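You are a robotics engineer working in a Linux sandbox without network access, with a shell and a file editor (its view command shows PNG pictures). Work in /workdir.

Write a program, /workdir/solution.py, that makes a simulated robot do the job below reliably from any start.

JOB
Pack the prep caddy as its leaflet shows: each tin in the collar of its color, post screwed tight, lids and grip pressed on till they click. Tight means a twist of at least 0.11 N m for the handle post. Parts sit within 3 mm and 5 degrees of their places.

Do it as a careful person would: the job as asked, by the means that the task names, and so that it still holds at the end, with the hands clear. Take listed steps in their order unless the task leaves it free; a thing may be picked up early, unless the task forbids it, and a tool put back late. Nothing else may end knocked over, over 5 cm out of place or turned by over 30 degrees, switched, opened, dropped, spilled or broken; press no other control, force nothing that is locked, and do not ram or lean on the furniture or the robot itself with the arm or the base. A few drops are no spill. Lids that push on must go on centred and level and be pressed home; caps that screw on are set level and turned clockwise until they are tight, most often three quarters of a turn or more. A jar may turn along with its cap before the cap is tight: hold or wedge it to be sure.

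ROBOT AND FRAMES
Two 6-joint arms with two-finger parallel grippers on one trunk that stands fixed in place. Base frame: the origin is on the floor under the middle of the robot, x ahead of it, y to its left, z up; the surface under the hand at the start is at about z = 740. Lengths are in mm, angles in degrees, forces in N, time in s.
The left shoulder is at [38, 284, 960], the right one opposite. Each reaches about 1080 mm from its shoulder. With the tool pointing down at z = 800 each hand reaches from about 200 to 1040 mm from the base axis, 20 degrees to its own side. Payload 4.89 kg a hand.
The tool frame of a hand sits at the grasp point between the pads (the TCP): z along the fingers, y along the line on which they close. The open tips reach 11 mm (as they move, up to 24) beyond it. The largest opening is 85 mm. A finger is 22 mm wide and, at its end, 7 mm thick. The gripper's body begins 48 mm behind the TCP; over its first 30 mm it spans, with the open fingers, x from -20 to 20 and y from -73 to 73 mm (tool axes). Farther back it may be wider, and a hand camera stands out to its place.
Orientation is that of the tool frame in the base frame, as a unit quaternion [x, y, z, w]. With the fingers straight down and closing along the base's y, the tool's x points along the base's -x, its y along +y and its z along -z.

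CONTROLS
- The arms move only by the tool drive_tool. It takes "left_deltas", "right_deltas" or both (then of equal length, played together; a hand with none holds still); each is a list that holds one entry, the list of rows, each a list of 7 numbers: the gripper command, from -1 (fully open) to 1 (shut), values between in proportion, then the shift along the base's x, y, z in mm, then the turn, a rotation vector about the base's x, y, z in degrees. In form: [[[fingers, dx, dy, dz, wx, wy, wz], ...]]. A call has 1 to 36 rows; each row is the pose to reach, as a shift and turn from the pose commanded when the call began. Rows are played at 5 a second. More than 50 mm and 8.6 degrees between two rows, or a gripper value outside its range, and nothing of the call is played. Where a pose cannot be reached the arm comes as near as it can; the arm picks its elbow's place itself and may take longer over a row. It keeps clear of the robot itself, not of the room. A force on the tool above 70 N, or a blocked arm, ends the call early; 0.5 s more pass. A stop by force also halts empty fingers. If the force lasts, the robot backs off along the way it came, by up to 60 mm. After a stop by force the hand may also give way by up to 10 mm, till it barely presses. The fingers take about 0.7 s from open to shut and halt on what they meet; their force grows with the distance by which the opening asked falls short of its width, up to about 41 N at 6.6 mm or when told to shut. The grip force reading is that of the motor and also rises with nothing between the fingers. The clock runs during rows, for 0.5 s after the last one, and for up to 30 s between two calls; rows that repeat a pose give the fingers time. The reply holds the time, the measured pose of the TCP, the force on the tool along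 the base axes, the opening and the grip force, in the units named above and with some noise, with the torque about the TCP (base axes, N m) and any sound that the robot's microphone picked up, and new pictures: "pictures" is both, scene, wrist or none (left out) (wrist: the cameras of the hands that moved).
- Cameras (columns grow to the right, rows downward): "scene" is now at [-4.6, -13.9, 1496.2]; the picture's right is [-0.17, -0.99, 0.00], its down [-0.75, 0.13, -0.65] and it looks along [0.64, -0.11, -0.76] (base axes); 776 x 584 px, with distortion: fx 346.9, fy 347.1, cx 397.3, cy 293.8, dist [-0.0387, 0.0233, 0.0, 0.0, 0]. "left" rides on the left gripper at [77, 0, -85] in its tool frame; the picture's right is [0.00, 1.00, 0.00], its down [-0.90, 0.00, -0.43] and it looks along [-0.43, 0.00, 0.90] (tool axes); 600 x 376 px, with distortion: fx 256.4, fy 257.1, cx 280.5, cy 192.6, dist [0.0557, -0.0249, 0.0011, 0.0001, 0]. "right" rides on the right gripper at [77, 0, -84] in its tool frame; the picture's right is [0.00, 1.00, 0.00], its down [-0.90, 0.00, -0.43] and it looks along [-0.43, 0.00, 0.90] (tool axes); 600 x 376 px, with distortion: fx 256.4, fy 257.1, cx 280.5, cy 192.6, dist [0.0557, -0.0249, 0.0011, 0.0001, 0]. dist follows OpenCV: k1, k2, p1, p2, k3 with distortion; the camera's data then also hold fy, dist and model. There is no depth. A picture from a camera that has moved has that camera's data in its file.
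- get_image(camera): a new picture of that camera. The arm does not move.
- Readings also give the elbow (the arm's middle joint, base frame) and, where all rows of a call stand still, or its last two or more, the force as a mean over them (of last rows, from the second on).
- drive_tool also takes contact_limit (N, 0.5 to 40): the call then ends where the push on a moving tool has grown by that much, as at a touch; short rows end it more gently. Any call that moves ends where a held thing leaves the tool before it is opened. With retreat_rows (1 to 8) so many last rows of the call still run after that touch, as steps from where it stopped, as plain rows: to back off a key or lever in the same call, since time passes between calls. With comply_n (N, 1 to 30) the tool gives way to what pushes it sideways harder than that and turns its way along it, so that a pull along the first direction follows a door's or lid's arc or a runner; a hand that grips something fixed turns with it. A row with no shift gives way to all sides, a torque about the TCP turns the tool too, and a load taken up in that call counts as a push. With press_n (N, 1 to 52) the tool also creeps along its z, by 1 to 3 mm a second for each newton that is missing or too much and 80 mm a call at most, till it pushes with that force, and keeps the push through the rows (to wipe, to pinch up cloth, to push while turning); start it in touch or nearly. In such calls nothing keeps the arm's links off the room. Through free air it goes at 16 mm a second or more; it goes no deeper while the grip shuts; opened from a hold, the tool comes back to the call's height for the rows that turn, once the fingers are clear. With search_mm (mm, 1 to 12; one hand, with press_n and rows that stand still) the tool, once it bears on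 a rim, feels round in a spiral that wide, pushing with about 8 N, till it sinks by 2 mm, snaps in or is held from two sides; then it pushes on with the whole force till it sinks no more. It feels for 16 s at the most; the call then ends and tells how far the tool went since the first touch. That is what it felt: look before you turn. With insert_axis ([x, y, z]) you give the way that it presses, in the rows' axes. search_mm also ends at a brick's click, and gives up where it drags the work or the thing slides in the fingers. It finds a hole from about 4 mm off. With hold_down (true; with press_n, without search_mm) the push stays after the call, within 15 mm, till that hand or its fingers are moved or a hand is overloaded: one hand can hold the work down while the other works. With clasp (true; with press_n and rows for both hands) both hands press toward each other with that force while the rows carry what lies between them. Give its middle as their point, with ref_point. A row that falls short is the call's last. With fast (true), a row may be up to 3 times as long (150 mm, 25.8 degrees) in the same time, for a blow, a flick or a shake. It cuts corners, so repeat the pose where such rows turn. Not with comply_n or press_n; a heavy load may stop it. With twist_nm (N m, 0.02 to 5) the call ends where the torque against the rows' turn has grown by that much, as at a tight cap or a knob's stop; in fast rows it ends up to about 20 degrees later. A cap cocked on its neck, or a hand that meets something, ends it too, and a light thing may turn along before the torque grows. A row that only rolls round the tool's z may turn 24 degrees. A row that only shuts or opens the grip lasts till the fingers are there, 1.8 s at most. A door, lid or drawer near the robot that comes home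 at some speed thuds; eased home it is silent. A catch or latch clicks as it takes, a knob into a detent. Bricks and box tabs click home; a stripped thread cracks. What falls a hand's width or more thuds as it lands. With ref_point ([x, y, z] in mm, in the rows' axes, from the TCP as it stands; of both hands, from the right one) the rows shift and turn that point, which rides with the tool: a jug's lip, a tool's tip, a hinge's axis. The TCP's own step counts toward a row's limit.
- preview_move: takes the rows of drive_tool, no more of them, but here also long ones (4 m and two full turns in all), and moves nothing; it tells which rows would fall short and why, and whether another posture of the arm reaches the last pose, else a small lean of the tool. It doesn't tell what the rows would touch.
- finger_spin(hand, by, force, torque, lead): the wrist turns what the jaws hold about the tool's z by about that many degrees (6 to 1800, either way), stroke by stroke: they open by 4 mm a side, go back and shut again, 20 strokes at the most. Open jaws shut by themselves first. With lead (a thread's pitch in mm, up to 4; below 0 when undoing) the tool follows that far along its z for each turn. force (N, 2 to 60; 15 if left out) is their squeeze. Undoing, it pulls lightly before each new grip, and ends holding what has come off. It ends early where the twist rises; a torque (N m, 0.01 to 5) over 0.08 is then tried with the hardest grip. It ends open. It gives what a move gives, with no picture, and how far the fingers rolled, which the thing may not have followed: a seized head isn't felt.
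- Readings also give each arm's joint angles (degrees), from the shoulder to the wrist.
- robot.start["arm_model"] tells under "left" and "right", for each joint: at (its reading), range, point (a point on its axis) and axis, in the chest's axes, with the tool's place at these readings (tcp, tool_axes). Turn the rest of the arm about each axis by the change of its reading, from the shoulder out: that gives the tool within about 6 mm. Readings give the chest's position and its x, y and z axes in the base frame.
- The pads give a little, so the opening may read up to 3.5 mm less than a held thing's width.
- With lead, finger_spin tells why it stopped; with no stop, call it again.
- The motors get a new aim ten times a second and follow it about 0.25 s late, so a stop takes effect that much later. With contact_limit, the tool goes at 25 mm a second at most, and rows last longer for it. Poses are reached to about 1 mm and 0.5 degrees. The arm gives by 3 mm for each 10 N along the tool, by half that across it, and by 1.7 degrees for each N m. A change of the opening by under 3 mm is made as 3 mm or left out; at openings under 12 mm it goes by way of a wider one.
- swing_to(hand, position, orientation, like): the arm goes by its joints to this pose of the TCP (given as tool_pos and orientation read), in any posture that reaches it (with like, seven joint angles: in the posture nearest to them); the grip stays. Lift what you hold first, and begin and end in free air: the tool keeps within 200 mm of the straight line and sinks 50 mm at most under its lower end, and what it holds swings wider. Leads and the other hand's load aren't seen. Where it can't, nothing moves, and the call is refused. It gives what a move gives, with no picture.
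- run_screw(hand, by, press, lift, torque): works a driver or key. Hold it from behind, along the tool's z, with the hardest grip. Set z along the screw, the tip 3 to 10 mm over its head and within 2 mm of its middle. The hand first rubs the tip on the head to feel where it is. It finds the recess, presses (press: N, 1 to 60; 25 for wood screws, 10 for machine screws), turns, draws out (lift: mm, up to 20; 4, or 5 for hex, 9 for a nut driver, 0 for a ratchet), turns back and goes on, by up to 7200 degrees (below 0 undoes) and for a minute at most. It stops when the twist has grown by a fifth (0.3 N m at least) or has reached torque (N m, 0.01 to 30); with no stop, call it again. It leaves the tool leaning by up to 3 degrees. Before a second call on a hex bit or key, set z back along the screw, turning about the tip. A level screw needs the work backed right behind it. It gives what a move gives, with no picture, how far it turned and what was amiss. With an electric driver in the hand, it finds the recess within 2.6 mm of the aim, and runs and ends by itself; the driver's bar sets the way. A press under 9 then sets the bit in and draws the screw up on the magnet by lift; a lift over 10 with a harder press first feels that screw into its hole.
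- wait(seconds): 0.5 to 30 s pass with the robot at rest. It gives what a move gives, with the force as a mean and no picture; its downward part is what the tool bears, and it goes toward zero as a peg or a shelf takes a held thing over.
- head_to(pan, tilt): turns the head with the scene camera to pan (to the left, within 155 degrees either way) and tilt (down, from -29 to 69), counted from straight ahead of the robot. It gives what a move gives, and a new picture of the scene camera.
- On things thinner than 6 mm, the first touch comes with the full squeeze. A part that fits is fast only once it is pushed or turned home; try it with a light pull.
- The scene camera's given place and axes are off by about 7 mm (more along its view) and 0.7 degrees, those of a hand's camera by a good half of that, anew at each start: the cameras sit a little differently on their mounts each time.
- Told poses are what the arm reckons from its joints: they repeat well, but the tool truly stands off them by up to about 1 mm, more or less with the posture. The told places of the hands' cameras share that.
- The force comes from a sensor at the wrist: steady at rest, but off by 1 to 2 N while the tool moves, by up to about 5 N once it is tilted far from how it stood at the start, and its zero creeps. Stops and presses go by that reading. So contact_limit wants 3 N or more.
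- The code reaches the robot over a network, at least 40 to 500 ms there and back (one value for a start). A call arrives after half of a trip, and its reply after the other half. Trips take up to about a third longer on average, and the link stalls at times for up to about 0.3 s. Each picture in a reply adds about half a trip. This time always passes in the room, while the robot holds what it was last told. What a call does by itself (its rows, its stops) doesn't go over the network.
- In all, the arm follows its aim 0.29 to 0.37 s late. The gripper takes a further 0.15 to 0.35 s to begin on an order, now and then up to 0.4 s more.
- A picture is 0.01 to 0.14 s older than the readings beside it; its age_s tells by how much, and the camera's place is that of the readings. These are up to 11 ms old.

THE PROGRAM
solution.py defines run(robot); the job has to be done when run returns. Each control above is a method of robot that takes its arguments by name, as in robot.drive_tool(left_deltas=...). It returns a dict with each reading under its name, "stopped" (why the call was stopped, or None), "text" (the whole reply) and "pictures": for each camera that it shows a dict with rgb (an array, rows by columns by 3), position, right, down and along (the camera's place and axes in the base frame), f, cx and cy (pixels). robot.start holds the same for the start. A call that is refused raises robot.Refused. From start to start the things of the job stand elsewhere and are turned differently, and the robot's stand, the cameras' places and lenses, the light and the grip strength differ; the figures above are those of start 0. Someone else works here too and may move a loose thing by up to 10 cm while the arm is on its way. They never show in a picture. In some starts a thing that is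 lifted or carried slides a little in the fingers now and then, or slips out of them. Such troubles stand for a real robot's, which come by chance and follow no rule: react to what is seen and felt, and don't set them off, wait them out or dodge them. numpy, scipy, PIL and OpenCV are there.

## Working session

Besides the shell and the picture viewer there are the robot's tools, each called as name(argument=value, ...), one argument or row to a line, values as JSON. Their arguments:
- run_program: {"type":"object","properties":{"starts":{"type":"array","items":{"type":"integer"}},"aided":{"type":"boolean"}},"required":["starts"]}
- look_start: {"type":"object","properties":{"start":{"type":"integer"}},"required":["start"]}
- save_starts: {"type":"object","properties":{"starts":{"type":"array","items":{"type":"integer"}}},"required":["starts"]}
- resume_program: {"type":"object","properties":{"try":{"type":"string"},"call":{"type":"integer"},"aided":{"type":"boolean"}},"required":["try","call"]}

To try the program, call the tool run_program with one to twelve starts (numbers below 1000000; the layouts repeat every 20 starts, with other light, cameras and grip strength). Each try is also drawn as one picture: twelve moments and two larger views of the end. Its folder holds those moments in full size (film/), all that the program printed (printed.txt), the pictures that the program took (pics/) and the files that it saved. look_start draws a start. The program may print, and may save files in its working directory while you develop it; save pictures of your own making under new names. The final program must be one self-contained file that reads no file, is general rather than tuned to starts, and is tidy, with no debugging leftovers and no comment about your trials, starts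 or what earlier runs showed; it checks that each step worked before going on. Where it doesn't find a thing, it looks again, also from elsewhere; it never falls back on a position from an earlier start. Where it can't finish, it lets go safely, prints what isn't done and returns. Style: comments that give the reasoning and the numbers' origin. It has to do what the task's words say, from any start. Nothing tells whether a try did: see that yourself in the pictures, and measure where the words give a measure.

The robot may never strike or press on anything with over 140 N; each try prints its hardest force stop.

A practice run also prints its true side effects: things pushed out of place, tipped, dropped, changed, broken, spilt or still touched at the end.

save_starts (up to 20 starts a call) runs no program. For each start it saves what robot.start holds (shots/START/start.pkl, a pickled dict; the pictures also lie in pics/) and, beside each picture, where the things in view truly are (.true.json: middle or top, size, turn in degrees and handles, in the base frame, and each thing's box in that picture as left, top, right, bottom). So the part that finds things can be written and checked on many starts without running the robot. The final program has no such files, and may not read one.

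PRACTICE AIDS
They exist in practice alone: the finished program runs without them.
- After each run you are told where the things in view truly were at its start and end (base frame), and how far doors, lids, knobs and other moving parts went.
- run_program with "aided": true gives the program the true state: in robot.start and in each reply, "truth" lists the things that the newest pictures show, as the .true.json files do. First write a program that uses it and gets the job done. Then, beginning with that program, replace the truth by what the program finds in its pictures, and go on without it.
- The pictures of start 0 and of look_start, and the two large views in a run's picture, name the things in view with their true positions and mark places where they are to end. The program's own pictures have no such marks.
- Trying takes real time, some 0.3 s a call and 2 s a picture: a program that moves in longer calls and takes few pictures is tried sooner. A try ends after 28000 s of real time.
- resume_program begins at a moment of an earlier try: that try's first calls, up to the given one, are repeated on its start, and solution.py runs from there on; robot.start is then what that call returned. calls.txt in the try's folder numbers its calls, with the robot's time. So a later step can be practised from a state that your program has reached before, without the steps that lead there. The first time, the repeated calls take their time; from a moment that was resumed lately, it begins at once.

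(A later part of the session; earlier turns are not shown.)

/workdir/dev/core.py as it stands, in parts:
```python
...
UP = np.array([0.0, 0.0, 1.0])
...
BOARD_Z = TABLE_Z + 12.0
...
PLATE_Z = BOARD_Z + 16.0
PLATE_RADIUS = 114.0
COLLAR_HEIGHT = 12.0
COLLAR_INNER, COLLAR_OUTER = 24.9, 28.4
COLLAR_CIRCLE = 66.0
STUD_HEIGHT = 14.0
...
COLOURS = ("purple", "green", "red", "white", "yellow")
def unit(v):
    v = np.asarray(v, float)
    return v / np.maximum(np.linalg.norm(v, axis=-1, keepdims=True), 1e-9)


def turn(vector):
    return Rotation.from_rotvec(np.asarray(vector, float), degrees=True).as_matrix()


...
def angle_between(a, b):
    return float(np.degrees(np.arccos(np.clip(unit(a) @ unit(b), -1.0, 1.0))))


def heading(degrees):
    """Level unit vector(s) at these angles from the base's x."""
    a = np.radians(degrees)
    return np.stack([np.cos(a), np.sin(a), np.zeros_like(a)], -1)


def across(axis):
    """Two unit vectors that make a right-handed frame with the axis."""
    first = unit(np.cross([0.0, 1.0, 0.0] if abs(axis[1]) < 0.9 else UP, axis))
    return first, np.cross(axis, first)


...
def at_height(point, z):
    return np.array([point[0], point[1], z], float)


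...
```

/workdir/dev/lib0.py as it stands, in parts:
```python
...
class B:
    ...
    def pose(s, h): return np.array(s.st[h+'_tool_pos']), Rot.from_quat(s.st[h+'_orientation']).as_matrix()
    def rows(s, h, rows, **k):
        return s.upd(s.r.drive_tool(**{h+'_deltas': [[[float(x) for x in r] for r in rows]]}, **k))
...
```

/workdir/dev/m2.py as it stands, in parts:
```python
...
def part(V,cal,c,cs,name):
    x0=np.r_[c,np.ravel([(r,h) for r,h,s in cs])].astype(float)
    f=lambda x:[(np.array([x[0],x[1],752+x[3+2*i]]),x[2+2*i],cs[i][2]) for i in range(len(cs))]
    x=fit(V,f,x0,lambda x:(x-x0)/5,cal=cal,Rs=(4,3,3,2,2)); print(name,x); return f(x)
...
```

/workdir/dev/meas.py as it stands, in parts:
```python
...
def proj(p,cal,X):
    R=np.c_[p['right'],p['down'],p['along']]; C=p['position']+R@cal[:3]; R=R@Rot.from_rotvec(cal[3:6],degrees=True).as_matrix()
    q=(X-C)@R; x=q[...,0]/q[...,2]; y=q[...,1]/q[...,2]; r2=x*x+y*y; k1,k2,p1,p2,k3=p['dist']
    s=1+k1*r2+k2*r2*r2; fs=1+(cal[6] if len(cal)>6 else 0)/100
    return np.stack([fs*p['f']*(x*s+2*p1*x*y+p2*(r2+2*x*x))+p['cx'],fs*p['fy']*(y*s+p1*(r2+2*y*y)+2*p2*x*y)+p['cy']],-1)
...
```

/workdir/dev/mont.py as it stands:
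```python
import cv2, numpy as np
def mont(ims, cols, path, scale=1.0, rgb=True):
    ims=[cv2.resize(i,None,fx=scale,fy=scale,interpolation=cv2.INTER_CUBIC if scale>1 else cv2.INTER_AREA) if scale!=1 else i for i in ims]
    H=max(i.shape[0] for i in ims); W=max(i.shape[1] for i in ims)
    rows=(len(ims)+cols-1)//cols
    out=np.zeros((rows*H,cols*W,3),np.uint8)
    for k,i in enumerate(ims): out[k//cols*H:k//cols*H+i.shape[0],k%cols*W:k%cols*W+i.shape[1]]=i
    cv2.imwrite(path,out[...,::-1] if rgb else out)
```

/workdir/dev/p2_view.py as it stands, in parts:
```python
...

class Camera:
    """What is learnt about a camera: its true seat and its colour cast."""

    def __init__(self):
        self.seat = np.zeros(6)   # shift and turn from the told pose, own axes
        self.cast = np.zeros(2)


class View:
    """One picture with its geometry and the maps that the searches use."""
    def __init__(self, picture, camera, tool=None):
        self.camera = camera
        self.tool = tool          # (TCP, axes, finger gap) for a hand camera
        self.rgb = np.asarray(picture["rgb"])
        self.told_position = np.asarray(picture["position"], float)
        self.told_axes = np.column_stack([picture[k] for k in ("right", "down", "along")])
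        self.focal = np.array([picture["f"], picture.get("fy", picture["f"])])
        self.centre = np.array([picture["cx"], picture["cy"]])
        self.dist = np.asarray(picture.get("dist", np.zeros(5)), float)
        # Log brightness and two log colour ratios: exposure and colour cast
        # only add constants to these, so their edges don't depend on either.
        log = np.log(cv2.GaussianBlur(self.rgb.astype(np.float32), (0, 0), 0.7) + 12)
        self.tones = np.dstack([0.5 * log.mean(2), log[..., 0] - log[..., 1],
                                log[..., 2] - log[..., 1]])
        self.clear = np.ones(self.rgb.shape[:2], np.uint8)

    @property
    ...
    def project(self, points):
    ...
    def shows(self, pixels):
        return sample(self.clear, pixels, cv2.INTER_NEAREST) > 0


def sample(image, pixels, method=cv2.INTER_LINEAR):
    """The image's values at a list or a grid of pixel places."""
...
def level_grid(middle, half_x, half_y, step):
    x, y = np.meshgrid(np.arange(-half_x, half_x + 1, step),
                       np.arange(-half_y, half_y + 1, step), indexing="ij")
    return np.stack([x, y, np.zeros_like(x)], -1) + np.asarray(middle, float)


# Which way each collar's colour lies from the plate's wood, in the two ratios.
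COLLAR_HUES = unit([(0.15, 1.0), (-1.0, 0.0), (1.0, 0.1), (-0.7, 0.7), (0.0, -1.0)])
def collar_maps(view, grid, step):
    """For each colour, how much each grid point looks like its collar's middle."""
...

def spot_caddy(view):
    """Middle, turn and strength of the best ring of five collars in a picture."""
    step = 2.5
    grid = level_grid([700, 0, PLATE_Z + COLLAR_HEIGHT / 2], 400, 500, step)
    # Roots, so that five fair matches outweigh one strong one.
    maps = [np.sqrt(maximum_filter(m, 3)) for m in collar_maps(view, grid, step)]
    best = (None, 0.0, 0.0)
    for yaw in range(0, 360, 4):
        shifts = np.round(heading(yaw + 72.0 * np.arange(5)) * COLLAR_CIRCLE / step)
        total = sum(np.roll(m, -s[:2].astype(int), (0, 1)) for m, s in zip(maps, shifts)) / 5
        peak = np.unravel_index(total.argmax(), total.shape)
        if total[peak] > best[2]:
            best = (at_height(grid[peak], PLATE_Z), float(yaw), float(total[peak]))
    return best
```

```bash
cd /workdir
cat > dev/p3_fit.py <<'E'
# ---------------------------------------------------------------- the parts

@dataclass(frozen=True)
class Kind:
    """The shape of a round part. Heights count from its foot."""
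    name: str
    radius: float
    height: float
    hull: tuple          # cylinders (radius, from, to) that fill it
    rings: tuple         # circles (radius, height) that show as edges
    walls: tuple         # cylinders whose two sides show as edges
    dome: tuple = ()     # profile (radius, height) of a rounded head


TIN = Kind("tin", 24.0, 46.0, hull=((24, 0, 46),),
           rings=((23.3, 46), (24.2, 34), (24.1, 16.3), (24, 0.5)),
           walls=((24.1, 0, 46),))
LID = Kind("lid", 27.0, 12.0, hull=((27, 0, 12),),
           rings=((20.3, 12), (26.8, 11.9), (27, 0)), walls=((27, 0, 12),))
POST = Kind("post", 11.3, 109.0, hull=((11, 0, 98), (4.6, 98, 109)),
            rings=((4.5, 109), (11, 98), (11.3, 16), (11.3, 0)),
            walls=((11.2, 0, 49), (11.1, 49, 98), (4.7, 98, 109)))
GRIP = Kind("grip", 19.0, 35.0, hull=((12, 0, 17), (18.5, 17, 31)),
            rings=((12, 0),), walls=((12, 0, 12),),
            dome=((12.5, 11.5), (16, 15), (18.5, 19), (19, 22), (19, 26), (18.2, 29.3),
                  (15.5, 32), (10, 34), (0, 35)))

SAMPLES = 48             # points on each curve of an outline
AROUND = np.linspace(0, 2 * np.pi, SAMPLES, endpoint=False)[:, None]


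def spokes(axis):
    first, second = across(axis)
    return np.cos(AROUND) * first + np.sin(AROUND) * second


def hidden(points, eye, cylinders):
    """Which points have one of the cylinders between them and the eye."""
    covered = np.zeros(points.shape[:-1], bool)
    ray = eye - points
    # Shrunk a little, so that a surface doesn't hide the points that lie on it.
    skin = 0.3
    for foot, axis, radius, length in cylinders:
        height, rise = (points - foot) @ axis, ray @ axis + 1e-9
        out = points - foot - height[..., None] * axis
        run = ray - rise[..., None] * axis
        a, b = (run * run).sum(-1) + 1e-9, (out * run).sum(-1)
        square = b * b - a * ((out * out).sum(-1) - (radius - skin) ** 2)
        root = np.sqrt(np.maximum(square, 0))
        ends = np.stack([skin - height, length - skin - height]) / rise
        enter = np.maximum(np.maximum((-b - root) / a, ends.min(0)), 0)
        leave = np.minimum(np.minimum((-b + root) / a, ends.max(0)), 1)
        covered |= (square > 0) & (enter < leave)
    return covered


@dataclass(eq=False)
class Part:
    kind: Kind
    colour: str
    centre: np.ndarray
    axis: np.ndarray
    quality: float = 0.0

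    def __str__(self):
        return f"{self.colour} tin" if self.kind is TIN else self.kind.name

    @property
    def foot(self):
        return self.centre - self.axis * self.kind.height / 2

    @property
    def tilt(self):
        return angle_between(self.axis, UP)

    def posed(self, centre, axis):
        return Part(self.kind, self.colour, np.array(centre, float), unit(axis), self.quality)

    def nudged(self, step):
        return self.posed(self.centre + step[:3], turn(step[3:]) @ self.axis)

    def cylinders(self):
        return [(self.foot + low * self.axis, self.axis, radius, high - low)
                for radius, low, high in self.kind.hull]

    def outline(self, eye):
        """Points and tangents of the edges, curve by curve, and which face the eye."""
        foot, axis, out = self.foot, self.axis, spokes(self.axis)
        points = [foot + height * axis + radius * out for radius, height in self.kind.rings]
        tangents = [np.cross(axis, out)] * len(points)
        to_eye = eye - foot - ((eye - foot) @ axis) * axis
        for radius, low, high in self.kind.walls:
            near = min(radius / np.linalg.norm(to_eye), 1.0)
            for side in (-1, 1):
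                edge = near * unit(to_eye) + side * np.sqrt(1 - near ** 2) * np.cross(
                    axis, unit(to_eye))
                points.append(foot + radius * edge + np.linspace(low, high, SAMPLES)[:, None] * axis)
                tangents.append(np.tile(axis, (SAMPLES, 1)))
        facing = list(~hidden(np.array(points), eye, self.cylinders()))
        if self.kind.dome:
            # A convex head's outline: its farthest point in each direction that
            # is square to the line of sight.
            profile = np.array(self.kind.dome)
            sight = eye - (foot + profile[:, 1].mean() * axis)
            normal = spokes(unit(sight)) + sight * self.kind.radius / (sight @ sight)
            radial = normal - (normal @ axis)[:, None] * axis
            reach = np.c_[np.linalg.norm(radial, axis=1), normal @ axis] @ profile.T
            blend = np.exp(5 * (reach - reach.max(1, keepdims=True)))
            radius, height = (blend @ profile / blend.sum(1, keepdims=True)).T
            points.append(foot + radius[:, None] * unit(radial) + height[:, None] * axis)
            tangents.append(unit(np.cross(sight, normal)))
            facing.append(np.ones(SAMPLES, bool))
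        return np.array(points), np.array(tangents), np.array(facing)


@dataclass(eq=False)
class Caddy:
    centre: np.ndarray       # middle of the plate's top
    yaw: float               # direction of the purple collar
    quality: float = 0.0

    def collar(self, colour):
        return self.centre + COLLAR_CIRCLE * heading(self.yaw + 72.0 * COLOURS.index(colour))

    def nudged(self, step):
        return Caddy(self.centre + step[:3], self.yaw + step[5])

    def cylinders(self):
        return [(at_height(self.centre, BOARD_Z), UP, PLATE_RADIUS, PLATE_Z - BOARD_Z),
                (self.centre, UP, 4.0, STUD_HEIGHT),
                *((self.collar(c), UP, COLLAR_OUTER, COLLAR_HEIGHT) for c in COLOURS)]

    def outline(self, eye):
        """Where collars meet wood in the picture, and the plate's far rim."""
        top = COLLAR_HEIGHT * UP
        rings = [(self.centre - UP, PLATE_RADIUS - 0.3, -1)]
        for colour in COLOURS:
            foot = self.collar(colour)
            rings += [(foot + top, COLLAR_OUTER, -1), (foot, COLLAR_OUTER, 1),
                      (foot + top, COLLAR_INNER, 1), (foot, COLLAR_INNER, -1)]
        out = spokes(UP)
        points = np.array([middle + radius * out for middle, radius, _ in rings])
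        sides = np.array([side for _, _, side in rings])[:, None]
        facing = sides * (unit(eye - points) * out).sum(-1) > 0.05
        return points, np.broadcast_to(np.cross(UP, out), points.shape), facing


def cylinders_of(things):
    return [cylinder for thing in things for cylinder in thing.cylinders()]


# ---------------------------------------------------------------- fitting outlines

def trace(view, thing, others):
    """An outline in a picture: points, pixels, normals and the length each stands for."""
    points, tangents, facing = thing.outline(view.position)
    pixels = view.project(points)
    normals = unit(view.project(points + 0.1 * tangents) - pixels)[..., ::-1] * [1, -1]
    seen = facing & view.shows(pixels) & ~hidden(points, view.position, cylinders_of(others))
    length = np.minimum(np.linalg.norm(np.gradient(pixels, axis=1), axis=-1), 6.0)
    return points, pixels, normals, length * seen


def match_edges(view, thing, others, reach):
    """The picture's edge beside each outline point, within reach pixels.

    Returns the points, how far each one's pixel crosses its edge per mm that
    it moves, the distance to the edge and a weight.
    """
    points, pixels, normals, length = trace(view, thing, others)
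    offsets = np.arange(-reach - 1, reach + 1.01, 0.5)
    profile = sample(view.tones, pixels[:, :, None] + offsets[:, None] * normals[:, :, None])
    # Averaging along the curve keeps long edges and wipes out the diced food's.
    profile = gaussian_filter1d(profile, 1.0, axis=1, mode="nearest")
    slope = np.linalg.norm(profile[:, :, 2:] - profile[:, :, :-2], axis=-1)
    before, peak, after = slope[..., :-2], slope[..., 1:-1], slope[..., 2:]
    offsets = offsets[2:-2]
    strength = peak ** 2 / (peak ** 2 + WEAK_EDGE ** 2) * ((peak >= before) & (peak > after))
    best = (strength * peak ** 0.3 * np.exp(-0.7 * (offsets / reach) ** 2)).argmax(-1)[..., None]
    before, peak, after, strength = (np.take_along_axis(a, best, -1)[..., 0]
                                     for a in (before, peak, after, strength))
    distance = offsets[best[..., 0]] + 0.25 * (before - after) / np.minimum(
        before - 2 * peak + after, -1e-6)
    weight = length * strength
    used = (weight > 0) & (strength > 0.15)
    points, pixels, normals = points[used], pixels[used], normals[used]
    rate = np.stack([((view.project(points + e) - pixels) * normals).sum(-1)
                     for e in np.eye(3)], -1)
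    return points, rate, distance[used], weight[used]


def rigid_rows(points, rate, pivot):
    """Pixels per mm of shift and per degree of turn about the pivot."""
    return np.hstack([rate, np.radians(np.cross(points - pivot, rate))])


def solve_step(rows, distance, weight, reach, stiffness, so_far):
    """Least squares that lets stray edges go and is tied to the expected pose."""
    step = np.zeros(rows.shape[1])
    for scale in (reach, reach / 2, reach / 3, reach / 4):
        # Errors go together along an edge: 10 pixels count as one measurement.
        w = weight / 10 / (1 + ((distance - rows @ step) / scale) ** 2) ** 2
        step = np.linalg.solve(rows.T @ (rows * w[:, None]) + stiffness,
                               rows.T @ (w * distance) - stiffness @ so_far)
    return step


def leeway(shift, tilt, axes=np.eye(3)):
    """The tie to the expected pose, from how far it may be off along some axes."""
    frame = np.kron(np.eye(2), axes)
    spread = np.r_[np.broadcast_to(shift, 3), np.broadcast_to(tilt, 3)].astype(float)
    return frame @ np.diag(spread ** -2) @ frame.T


def agreement(views, thing, others=()):
    """How well edges run along the outline: near 0 by chance, 1 at best."""
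    total = seen = 0.0
    for view in views:
        _, pixels, normals, length = trace(view, thing, others)
        total += (length * (sample(view.grain, pixels) * doubled(normals)).sum(-1)).sum()
        seen += length.sum()
    # The constant keeps a scrap of outline from passing for a whole one.
    return float(total / (seen + 30))


def fit(views, thing, stiffness, others=(), reaches=(5, 4, 3, 2, 2)):
    """The thing moved so that its outline lies on the edges in all the views."""
    so_far = np.zeros(6)
    for reach in reaches:
        matches = [match_edges(view, thing, others, reach) for view in views]
        points, rate, distance, weight = map(np.concatenate, zip(*matches))
        step = solve_step(rigid_rows(points, rate, thing.centre), distance, weight, reach,
                          stiffness, so_far)
        thing, so_far = thing.nudged(step), so_far + step
    thing.quality = agreement(views, thing, others)
    return thing


CADDY_LEEWAY = leeway((20, 20, 0.01), (0.001, 0.001, 10))


def calibrate(views, caddy):
    """Find a hand camera's seat together with the caddy's place.

    Views with the hand turned and tipped tell the two apart: the seat's error
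    turns with the hand, the caddy's doesn't.
    """
    camera = views[0].camera
    stiffness = np.zeros((12, 12))
    stiffness[:6, :6] = CADDY_LEEWAY
    stiffness[6:, 6:] = leeway(5, 0.6)
    camera.seat = np.zeros(6)
    # The seat's error is worth many pixels close up. So each view first gets
    # its own rough caddy, and its edges are looked for around that.
    rough = [fit([view], spot_caddy(view, caddy), leeway(15, (0.001, 0.001, 3)),
                 reaches=(12, 9, 6, 4, 3)) for view in views]
    for reach in (30, 30, 4, 3, 2, 2):
        system = []
        for view, own in zip(views, rough):
            if reach > 4:
                points, rate, distance, weight = match_edges(view, own, (), 3)
                common = caddy.centre + (points - own.centre) @ turn([0, 0, own.yaw - caddy.yaw])
                points, distance = common, distance + ((points - common) * rate).sum(-1)
                view_was = view.told_axes @ camera.seat[:3]
            else:
                points, rate, distance, weight = match_edges(view, caddy, (), reach)
            seat_rows = -rigid_rows(points, rate, view.position) @ np.kron(np.eye(2), view.told_axes)
            system.append((np.hstack([rigid_rows(points, rate, caddy.centre), seat_rows]),
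                           distance, weight))
        step = solve_step(*map(np.concatenate, zip(*system)), reach, stiffness,
                          np.r_[np.zeros(6), camera.seat])
        caddy, camera.seat = caddy.nudged(step[:6]), camera.seat + step[6:]
    caddy.quality = min(agreement([view], caddy) for view in views)
    return caddy


E
python3 - <<'E'
s=open('dev/p3_fit.py').read()
s=s.replace("                view_was = view.told_axes @ camera.seat[:3]\n","").replace("for reach in (30, 30, 4, 3, 2, 2):","for reach in (30, 4, 3, 2, 2, 1.5):")
v=open('dev/p2_view.py').read()
i=v.index("# Which way each collar"); tail=v[i:]; v=v[:i]
tail=tail[:tail.index("def spot_caddy")]+'''def spot_caddy(view, near=None):
    """The best ring of five collars in a picture, on the table or near a guess."""
    step = 2.5
    middle, half = (near.centre, (140, 140)) if near else ((700, 0), (400, 500))
    grid = level_grid(at_height(middle, PLATE_Z + COLLAR_HEIGHT / 2), *half, step)
    # Roots, so that five fair matches outweigh one strong one.
    maps = [np.sqrt(maximum_filter(m, 3)) for m in collar_maps(view, grid, step)]
    found = []
    for yaw in np.arange(0.0, 360.0, 4.0):
        shifts = np.round(heading(yaw + 72.0 * np.arange(5)) * COLLAR_CIRCLE / step)
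        total = sum(np.roll(m, -s[:2].astype(int), (0, 1)) for m, s in zip(maps, shifts)) / 5
        peak = np.unravel_index(total.argmax(), total.shape)
        found.append(Caddy(at_height(grid[peak], PLATE_Z), yaw, float(total[peak])))
    return best_of(found)


'''
s=s.replace("CADDY_LEEWAY = leeway(",'''def best_of(things):
    return max(things, key=lambda thing: thing.quality, default=None)


# ---------------------------------------------------------------- finding the caddy

'''+tail+"CADDY_LEEWAY = leeway(",1)
v=v.replace('''        self.clear = np.ones(self.rgb.shape[:2], np.uint8)
''','''        self.grain = edge_grain(self.tones)
        self.clear = np.pad(np.ones(np.subtract(self.rgb.shape[:2], 8), np.uint8), 4)
        if tool:
            position, axes, gap = tool
            for corners in hand_blocks(gap):
                self.blank(position + corners @ axes.T)

    def blank(self, corners):
        """Leave out the part of the picture that a convex body covers."""
        outline = cv2.convexHull(np.clip(self.project(corners), -3000, 3000).astype(np.int32))
        cv2.fillConvexPoly(self.clear, outline, 0)
        cv2.polylines(self.clear, [outline], True, 0, 5)
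''').replace('''class Camera:''','''# Change of tone per pixel. Wood grain and sensor noise stay well below this.
WEAK_EDGE = 0.035


def doubled(normals):
    """Directions at twice their angle, so that opposite ones become the same."""
    x, y = normals[..., 0], normals[..., 1]
    return np.stack([x * x - y * y, 2 * x * y], -1)


def edge_grain(tones):
    """The doubled direction of each pixel's edge; its length nears 1 on a clear one."""
    slope = np.stack([cv2.Scharr(tones, -1, *way, scale=1 / 32) for way in ((1, 0), (0, 1))], -1)
    return doubled(slope).sum(2) / ((slope ** 2).sum((2, 3)) + WEAK_EDGE ** 2)[..., None]


def tip_reach(gap):
    """How far the tips reach beyond the TCP: they swing on 57 mm links, from 11 mm open."""
    return min(float(np.sqrt(57.15 ** 2 - (gap / 2 - 4.9) ** 2)) - 31.8, 24.5)


def hand_blocks(gap):
    """Corners, in tool axes, of blocks that stand for pads, knuckles and palm."""
    half, tip = gap / 2, tip_reach(gap)
    pad = [(11, half, tip), (11, half + 7, tip), (11, half, tip - 38), (11, half + 11, tip - 38)]
    knuckle = [(14, half + 4, tip - 38), (14, half + 30, tip - 40), (20, half + 2, tip - 52),
               (20, 15, -70), (20, 73, -70)]
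    palm = [(20, y, z) for y in (-40, 40) for z in (-48, -70)]
    return [np.array([(sx * x, sy * y, z) for x, y, z in block for sx in (-1, 1)], float)
            for block in (pad, knuckle, palm) for sy in (-1, 1)]


class Camera:''')
open('dev/p2_view.py','w').write(v); open('dev/p3_fit.py','w').write(s)
E
cat > dev/tcal.py <<'E'
import sys,pickle,time,glob; sys.path.insert(0,'dev')
from core import *
np.set_printoptions(precision=2,suppress=True,linewidth=200)
out={}
for f in sorted(glob.glob('runs/004*/log.pkl')):
    L=pickle.load(open(f,'rb'))
    for h in ('right','left'):
        cam=Camera(); t=time.time()
        V=[View(p,cam,(p['tcp'],p['R'],p['gap'])) for p in L if p['cam']==h and p['tag']=='cal']
        c=calibrate(V,spot_caddy(V[0]))
        v=V[0]; w=np.median(sample(v.tones,v.project(c.centre+25*spokes(UP))),0)
        wc=np.median(sample(V[3].tones,V[3].project(c.collar('white')+12*UP+26.7*spokes(UP))),0)
        print(f[9:16],h[0],c.centre,round(c.yaw,2),round(c.quality,2),cam.seat,w,wc-w,round(time.time()-t,1))
        out[f,h]=(cam.seat,c,w)
pickle.dump(out,open('dev/cal004.pkl','wb'))
E
cat dev/p[1-3]_*.py > dev/core.py; python3 dev/tcal.py
```

```text
start22 r [773.04 -94.48 768.01] 179.91 0.8 [-2.28 -2.6  -3.94 -0.21  0.41  0.33] [ 2.45  0.13 -0.1 ] [ 0.25 -0.16  0.15] 0.7
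start22 l [773.59 -95.46 768.01] 179.77 0.77 [-2.55  2.42 -2.72  0.13  0.25 -0.04] [ 2.47  0.12 -0.09] [ 0.26 -0.16  0.15] 0.6
start23 r [622.48 -44.66 768.  ] 179.94 0.8 [ 2.57  2.24 -2.71  0.23  0.27  0.21] [ 2.49  0.12 -0.09] [ 0.19 -0.15  0.14] 0.7
start23 l [623.43 -45.01 768.  ] 179.88 0.79 [ 2.38  0.65 -2.27 -0.41  0.18  0.24] [ 2.48  0.08 -0.06] [ 0.19 -0.14  0.12] 0.7
start25 r [622.59   5.11 768.01] 179.88 0.8 [ 0.29 -6.82 -0.53 -0.22 -0.29 -0.1 ] [ 2.52  0.11 -0.08] [ 0.17 -0.15  0.14] 0.6
start25 l [622.53   6.09 767.99] 179.82 0.8 [ 1.16  0.69  0.8   0.25 -0.3  -0.04] [ 2.53  0.12 -0.08] [ 0.2  -0.15  0.12] 0.6
start29 r [623.19 -45.35 768.  ] 180.22 0.8 [-2.78 -1.73  3.26 -0.09  0.25  0.35] [ 2.56  0.16 -0.1 ] [ 0.15 -0.16  0.15] 0.6
start29 l [622.58 -45.9  768.  ] 179.68 0.8 [ 1.98 -2.94  5.05  0.25 -0.34  0.21] [ 2.47  0.14 -0.08] [ 0.18 -0.16  0.14] 0.6
start31 r [622.71 -45.64 768.01] 179.95 0.81 [ 1.28  1.9  -0.74 -0.11 -0.14 -0.08] [ 2.44  0.1  -0.08] [ 0.22 -0.15  0.14] 0.6
start31 l [622.69 -44.28 767.99] 180.01 0.79 [-2.2   2.37  3.03 -0.18 -0.28 -0.17] [ 2.58  0.15 -0.11] [ 0.17 -0.16  0.13] 0.6
start32 r [722.84   5.45 768.  ] 179.94 0.79 [ 2.84 -1.71  5.97 -0.27  0.45  0.11] [ 2.55  0.15 -0.1 ] [ 0.18 -0.16  0.14] 0.6
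start32 l [722.43   4.55 768.  ] 180.02 0.77 [ 0.22 -1.63 -2.61 -0.33 -0.14  0.05] [ 2.57  0.12 -0.08] [ 0.15 -0.15  0.12] 0.6
start34 r [773.07 -43.91 768.  ] 180.14 0.81 [ 1.54 -3.08  1.92 -0.43 -0.03 -0.21] [ 2.52  0.14 -0.11] [ 0.2  -0.16  0.15] 0.6
start34 l [772.89 -44.84 768.  ] 179.78 0.8 [-2.13 -4.18 -3.01 -0.48  0.03  0.05] [ 2.47  0.11 -0.09] [ 0.21 -0.16  0.14] 0.6
start36 r [772.73  55.17 768.  ] 179.74 0.8 [ 2.33  2.58 -6.38  0.39  0.02 -0.34] [ 2.58  0.14 -0.08] [ 0.2  -0.14  0.09] 0.6
start36 l [773.67  55.04 767.99] 180.04 0.82 [-0.19  1.79 -4.54  0.43  0.05 -0.09] [ 2.51  0.13 -0.11] [ 0.26 -0.15  0.12] 0.6
```

```bash
cd /workdir && python3 -c "
import pickle,sys,numpy as np; sys.path.insert(0,'dev')
from mont import mont
def g(s,i): return pickle.load(open(f'runs/004_start{s}/log.pkl','rb'))[i]['rgb']
mont([g(22,18),g(22,23),g(31,20),g(25,21),g(22,6),g(36,7)],3,'pics/a.png',0.9)
"
```

```text
(no output)
```

View /workdir/pics/a.png

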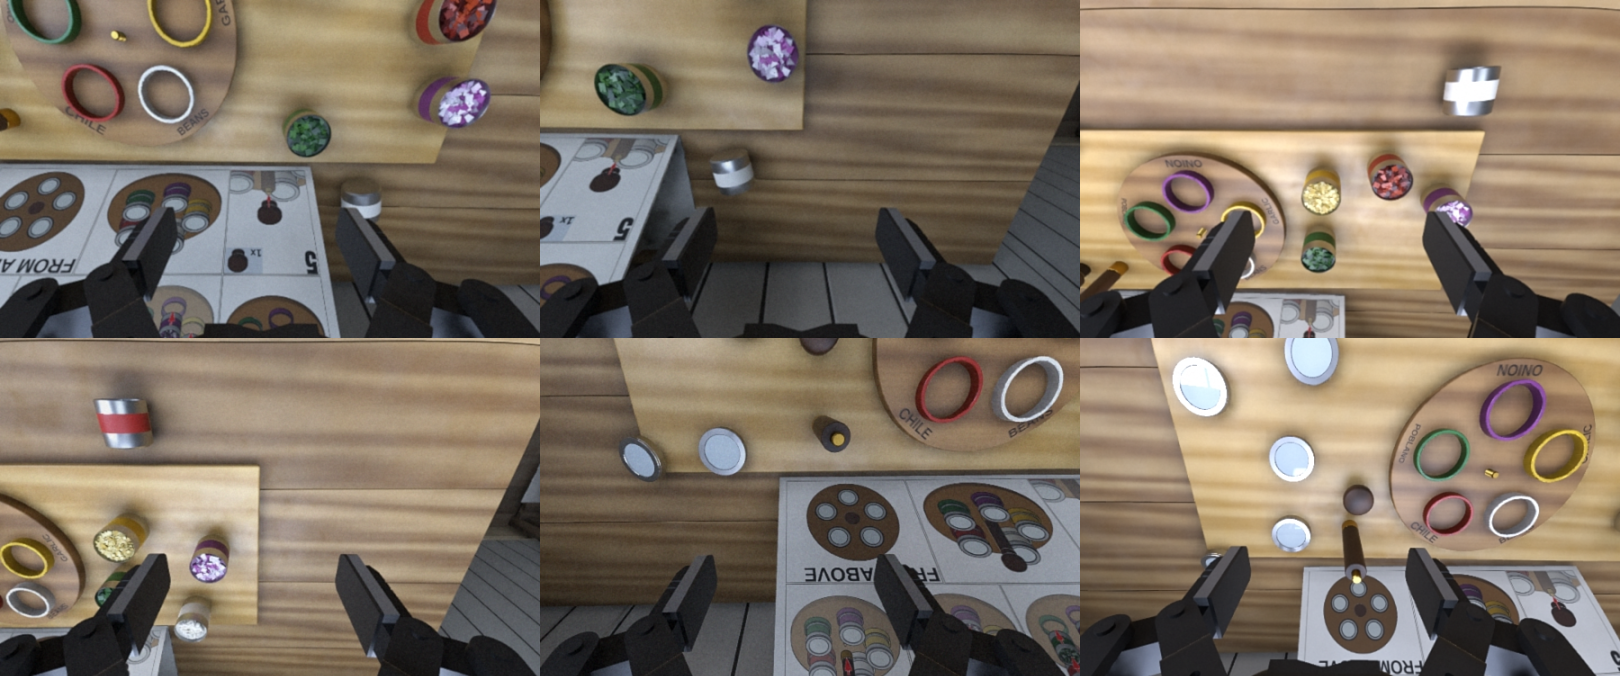

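```bash
cd /workdir && cat > dev/data.py <<'E'
import sys,pickle,time,glob,json; sys.path.insert(0,'dev')
from core import *
from mont import mont
np.set_printoptions(precision=2,suppress=True,linewidth=200)
NAMES={'onion':(TIN,'purple'),'poblano':(TIN,'green'),'chile':(TIN,'red'),'beans':(TIN,'white'),'garlic':(TIN,'yellow'),'lid':(LID,'glass'),'post':(POST,'brown'),'grip':(GRIP,'brown')}
def truth(s):
    T={}
    for c in ['scene','left','right']:
        for t in json.load(open(f'shots/{s%20}/pics/000_{c}.true.json'))['things']: T[(t['name'],tuple(t['centre']))]=t
    return list(T.values())
def surveys():
    cal=pickle.load(open('dev/cal004.pkl','rb'))
    for f in sorted(glob.glob('runs/004*/log.pkl')):
        L=pickle.load(open(f,'rb')); s=int(f.split('start')[1].split('/')[0]); V={}
        for h in ('left','right'):
            cam=Camera(); cam.seat,c,w=cal[f,h]; cam.cast=w[1:]-[0.13,-0.09]
            V[h]=[View(p,cam,(p['tcp'],p['R'],p['gap'])) for p in L if p['cam']==h]
        yield s,V,c
def draw(view,things,box=None,k=2,others=()):
    im=cv2.resize(view.rgb,None,fx=k,fy=k,interpolation=cv2.INTER_CUBIC)
    for t in things:
        _,px,_,l=trace(view,t,others)
        for u in px[:,::2][l[:,::2]>0]: cv2.circle(im,tuple(np.round(u*k+(k-1)/2).astype(int)),1,(0,255,255),-1)
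    if box:
        u=np.round(view.project(things[0].centre)*k).astype(int); im=np.pad(im,((box*k,)*2,(box*k,)*2,(0,0))); u=np.clip(u,0,[600*k,376*k]); im=im[u[1]:u[1]+2*box*k,u[0]:u[0]+2*box*k]
    return im
E
cat > dev/tcol.py <<'E'
from data import *
S={}
for s,V,c in surveys():
    for h in V:
        for v in V[h][6:]:
            v.med=np.median(v.tones[...,0][v.clear>0])
    for t in truth(s):
        n=t['name'].split()[-1]
        if n not in NAMES or t['tilt']>1: continue
        k,col=NAMES[n]; W=V['left' if k is TIN else 'right'][6:]
        p=fit(W,Part(k,col,np.array(t['centre']),UP),leeway(5,10))
        S.setdefault(n+' err',[]).append([np.r_[p.centre-t['centre'],p.tilt,p.quality]])
        for v in W:
            sp=spokes(UP)
            surf={'top':np.vstack([p.centre+UP*k.height/2+r*k.radius*sp for r in (.25,.45,.65)]),'side':p.centre+UP*2+k.radius*sp,'around':at_height(p.centre,752)+(k.radius+6)*sp}
            for nm,P in surf.items():
                px=v.project(P); ok=v.shows(px)&~hidden(P,v.position,p.cylinders())
                if nm=='side': ok&=(unit(v.position-P)*sp).sum(1)>.25
                if ok.any(): S.setdefault((n if nm!='around' else 'wood')+' '+nm,[]).append(np.c_[sample(v.tones,px[ok])-np.r_[v.med,v.camera.cast],np.linalg.norm(sample(v.grain,px[ok]),axis=1)])
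for k in sorted(S):
    a=np.vstack(S[k]); print(k.ljust(13),*np.percentile(a,[0,50,100] if 'err' in k else [10,50,90],axis=0).T)
E
python3 dev/tcol.py
python3 - <<'E'
import sys; sys.path.insert(0,'/workdir/dev')
import os; os.chdir('/workdir')
from meas import *
L=pickle.load(open('runs/002_start0/log.pkl','rb')); cal=pickle.load(open('dev/cals.pkl','rb'))['r']
# leaflet corners as read in the upright 1.3x montage
f=lambda x,y:np.array([599-x/1.3,375-y/1.3])
for p,uv,z in ((L[2],f(213,945-489),741),(L[4],f(1409-780,942-489),741),(L[1],f(280,101),1005),(L[3],f(1352-780,104),1005)):
    print(least_squares(lambda x:proj(p,cal,np.r_[x,z])-uv,[850,0]).x)
E
```

```text
beans err     [-0.72  0.14  0.48] [-0.32 -0.04  0.44] [-1.05 -0.77 -0.4 ] [0.39 0.44 0.49] [0.63 0.65 0.69]
beans side    [-0.1   0.03  0.13] [0.01 0.04 0.1 ] [-0.14 -0.03  0.01] [0.02 0.09 0.3 ]
beans top     [0.19 0.25 0.31] [-0.03 -0.02 -0.01] [0.01 0.03 0.05] [0.04 0.21 0.6 ]
chile err     [-0.69 -0.64  0.85] [-0.74 -0.3   0.42] [-1.68 -1.49 -1.21] [0.41 0.47 0.74] [0.72 0.73 0.75]
chile side    [-0.47 -0.35 -0.29] [0.49 0.67 0.83] [-0.34 -0.29 -0.22] [0.08 0.29 0.61]
chile top     [-0.31 -0.14 -0.01] [0.27 0.46 0.65] [-0.06  0.05  0.11] [0.23 0.6  0.86]
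garlic err    [-0.97 -0.38  0.99] [-1.2  -0.49  0.16] [-2.07 -1.19 -0.72] [0.82 1.24 1.77] [0.65 0.68 0.71]
garlic side   [-0.33 -0.26 -0.14] [0.2  0.25 0.28] [-1.07 -0.97 -0.79] [0.07 0.28 0.73]
garlic top    [0.06 0.15 0.22] [0.02 0.04 0.07] [-0.36 -0.27 -0.2 ] [0.13 0.43 0.75]
grip err      [-0.55  0.23  0.64] [-0.83  0.24  0.72] [-0.33  0.12  0.59] [0.11 0.5  1.28] [0.78 0.8  0.82]
grip side     [-0.57 -0.38 -0.1 ] [0.1  0.18 0.24] [-0.29 -0.23 -0.11] [0.36 0.83 0.96]
grip top      [-0.24 -0.14 -0.04] [0.03 0.08 0.15] [-0.03  0.06  0.1 ] [0.05 0.2  0.64]
lid err       [-0.87 -0.24  0.79] [-0.84  0.09  0.65] [-1.53 -0.79 -0.26] [0.83 1.57 2.44] [0.61 0.67 0.74]
lid side      [-0.18 -0.09 -0.01] [0.04 0.08 0.11] [-0.19 -0.1  -0.04] [0.81 0.9  0.94]
lid top       [0.21 0.29 0.37] [-0.11 -0.09 -0.02] [0.01 0.09 0.12] [0.   0.01 0.26]
onion err     [-0.43  0.14  1.14] [-0.38  0.16  0.65] [-1.6  -1.44 -0.55] [0.51 0.92 1.36] [0.72 0.74 0.76]
onion side    [-0.4  -0.29 -0.17] [0.37 0.46 0.52] [0.16 0.39 0.51] [0.06 0.24 0.75]
onion top     [0.02 0.18 0.28] [-0.01  0.06  0.31] [0.1  0.22 0.45] [0.17 0.65 0.92]
poblano err   [-1.44 -0.3   0.55] [-1.13 -0.31  0.62] [-2.58 -1.32 -0.92] [0.48 1.16 1.59] [0.69 0.74 0.79]
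poblano side  [-0.51 -0.42 -0.32] [-0.33 -0.21 -0.07] [-0.57 -0.51 -0.45] [0.06 0.26 0.8 ]
poblano top   [-0.35 -0.2  -0.05] [-0.4  -0.31 -0.22] [-0.31 -0.16 -0.04] [0.21 0.58 0.84]
post err      [-0.43  0.02  0.58] [-0.49  0.32  1.05] [-0.98 -0.33 -0.15] [0.24 0.66 0.88] [0.77 0.78 0.8 ]
post side     [-0.58 -0.52 -0.35] [0.18 0.23 0.26] [-0.31 -0.25 -0.17] [0.05 0.21 0.93]
post top      [-0.32  0.    0.23] [-0.    0.11  0.19] [-0.59 -0.31  0.05] [0.22 0.73 0.94]
wood around   [-0.1   0.03  0.15] [0.07 0.11 0.15] [-0.3  -0.19 -0.07] [0.04 0.16 0.62]
[789.81 180.06]
[ 792.13 -244.49]
[945.79 179.25]
[ 963.31 -252.39]
```

```bash
cd /workdir && cat > dev/tdim.py <<'E'
from data import *
import dataclasses
def measure(items):
    # items: (views, part with true z/axis); per ring best (dr, dh)
    k=items[0][1].kind
    for fld in ('rings','walls'):
      for ring in getattr(k,fld):
        kk=dataclasses.replace(k,rings=(),walls=(),dome=()); kk=dataclasses.replace(kk,**{fld:(ring,)})
        A=[];D=[];Wt=[]
        for W,p in items:
            q=Part(kk,p.colour,p.centre,p.axis)
            for v in W:
                P,rate,d,w=match_edges(v,q,(),2.5)
                rad=unit((P-p.centre)*[1,1,0]); A.append(np.c_[(rad*rate).sum(1),rate[:,2]]); D.append(d); Wt.append(w)
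        A,D,Wt=map(np.concatenate,(A,D,Wt)); x=solve_step(A,D,Wt,2,np.eye(2)*.1,np.zeros(2))
        print(k.name,fld,ring,x,'n',len(D),'mad',np.median(abs(D-A@x)).round(2))
I={}
for s,V,c in surveys():
    for t in truth(s):
        n=t['name'].split()[-1]
        if n not in NAMES or t['tilt']>1: continue
        k,col=NAMES[n]; W=V['left' if k is TIN else 'right']
        p=fit(W,Part(k,col,at_height(t['centre'],752+k.height/2),UP),leeway((5,5,.01),.01))
        I.setdefault(k.name,[]).append((W,p))
for k in I: measure(I[k])
E
python3 dev/tdim.py
```

```text
tin rings (23.3, 46) [-0.36 -0.52] n 8359 mad 0.49
tin rings (24.2, 34) [-0.17 -0.97] n 4706 mad 0.49
tin rings (24.1, 16.3) [-0.13 -0.42] n 5030 mad 0.33
tin rings (24, 0.5) [-0.5  -0.27] n 4802 mad 0.51
tin walls (24.1, 0, 46) [-0.45  0.03] n 17714 mad 0.59
lid rings (20.3, 12) [ 0.07 -0.48] n 7173 mad 0.49
lid rings (26.8, 11.9) [ 0.21 -0.75] n 7818 mad 0.31
lid rings (27, 0) [-0.34 -0.87] n 4173 mad 0.42
lid walls (27, 0, 12) [-0.39 -0.  ] n 16197 mad 0.41
post rings (4.5, 109) [ 0.05 -0.61] n 1565 mad 0.55
post rings (11, 98) [ 0.21 -1.15] n 1748 mad 0.35
post rings (11.3, 16) [-0.19  0.32] n 2053 mad 0.41
post rings (11.3, 0) [-0.69 -0.3 ] n 2180 mad 0.31
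post walls (11.2, 0, 49) [-0.41 -0.  ] n 6622 mad 0.28
post walls (11.1, 49, 98) [-0.16  0.  ] n 4756 mad 0.31
post walls (4.7, 98, 109) [-0.27  0.  ] n 3741 mad 0.45
grip rings (12, 0) [-0.04 -0.3 ] n 1593 mad 0.26
grip walls (12, 0, 12) [-0.02  0.  ] n 1742 mad 0.26
```

```bash
cd /workdir && cat > dev/ed.py <<'E'
def sub(path, *pairs):
    s=open(path).read()
    for a,b in zip(pairs[::2],pairs[1::2]):
        assert s.count(a)==1,(s.count(a),a)
        s=s.replace(a,b)
    open(path,'w').write(s)
E
python3 - <<'E'
import sys; sys.path.insert(0,'dev')
from ed import sub
sub('dev/p2_view.py','''        # Log brightness and two log colour ratios: exposure and colour cast
        # only add constants to these, so their edges don't depend on either.
        log = np.log(cv2.GaussianBlur(self.rgb.astype(np.float32), (0, 0), 0.7) + 12)
        self.tones = np.dstack([0.5 * log.mean(2), log[..., 0] - log[..., 1],
                                log[..., 2] - log[..., 1]])
''','''        # The offset keeps the noise of near-black pixels out of the ratios.
        self.smooth = cv2.GaussianBlur(self.rgb.astype(np.float32), (0, 0), 0.7) + 12
        self.tones = np.log(self.smooth) @ TONE_MIX
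''','''# Change of tone per pixel.''','''# Tones are log brightness (halved, as shading changes it too), log red/green and
# log blue/green. Exposure and colour cast only add constants to these.
TONE_MIX = np.array([[1 / 6, 1, 0], [1 / 6, -1, -1], [1 / 6, 0, 1]], np.float32)
# Change of tone per pixel.''')
sub('dev/p3_fit.py','''    profile = sample(view.tones, pixels[:, :, None] + offsets[:, None] * normals[:, :, None])
''','''    profile = sample(view.smooth, pixels[:, :, None] + offsets[:, None] * normals[:, :, None])
    # Tones without the logarithm, which would draw each edge toward its dark side.
    profile = profile / profile.mean(2, keepdims=True) @ TONE_MIX
''')
E
cat dev/p[1-3]_*.py > dev/core.py; python3 dev/tcal.py | cut -c1-90 | head -4; python3 dev/tdim.py
```

```text
start22 r [773.1  -94.51 768.  ] 179.93 0.8 [-2.37 -2.29 -4.05 -0.18  0.43  0.33] [ 2.45  
start22 l [773.7  -95.53 768.01] 179.67 0.76 [-2.53  2.74 -2.96  0.15  0.23  0.06] [ 2.47 
start23 r [622.54 -44.7  767.99] 180.01 0.8 [ 2.43  2.44 -2.89  0.23  0.31  0.15] [ 2.49  
start23 l [623.54 -45.05 767.99] 179.99 0.79 [ 2.19  0.93 -2.56 -0.41  0.23  0.14] [ 2.48 
tin rings (23.3, 46) [-0.13 -0.24] n 8356 mad 0.4
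tin rings (24.2, 34) [-0.18 -0.51] n 4726 mad 0.36
tin rings (24.1, 16.3) [-0.01 -0.47] n 5027 mad 0.29
tin rings (24, 0.5) [-0.3   0.06] n 4814 mad 0.46
tin walls (24.1, 0, 46) [-0.31  0.01] n 18194 mad 0.53
lid rings (20.3, 12) [-0.03 -0.38] n 7159 mad 0.54
lid rings (26.8, 11.9) [-0.05 -0.45] n 7801 mad 0.23
lid rings (27, 0) [-0.37 -0.87] n 4035 mad 0.4
lid walls (27, 0, 12) [-0.54  0.  ] n 16075 mad 0.36
post rings (4.5, 109) [-0.36 -0.46] n 1605 mad 0.35
post rings (11, 98) [ 0.23 -0.72] n 1770 mad 0.37
post rings (11.3, 16) [ 0.09 -0.17] n 2043 mad 0.4
post rings (11.3, 0) [-0.12 -0.13] n 2175 mad 0.2
post walls (11.2, 0, 49) [-0.04  0.  ] n 6623 mad 0.19
post walls (11.1, 49, 98) [0.13 0.  ] n 4720 mad 0.23
post walls (4.7, 98, 109) [-0.01  0.  ] n 3711 mad 0.3
grip rings (12, 0) [ 0.23 -0.14] n 1592 mad 0.16
grip walls (12, 0, 12) [0.21 0.  ] n 1726 mad 0.21
```

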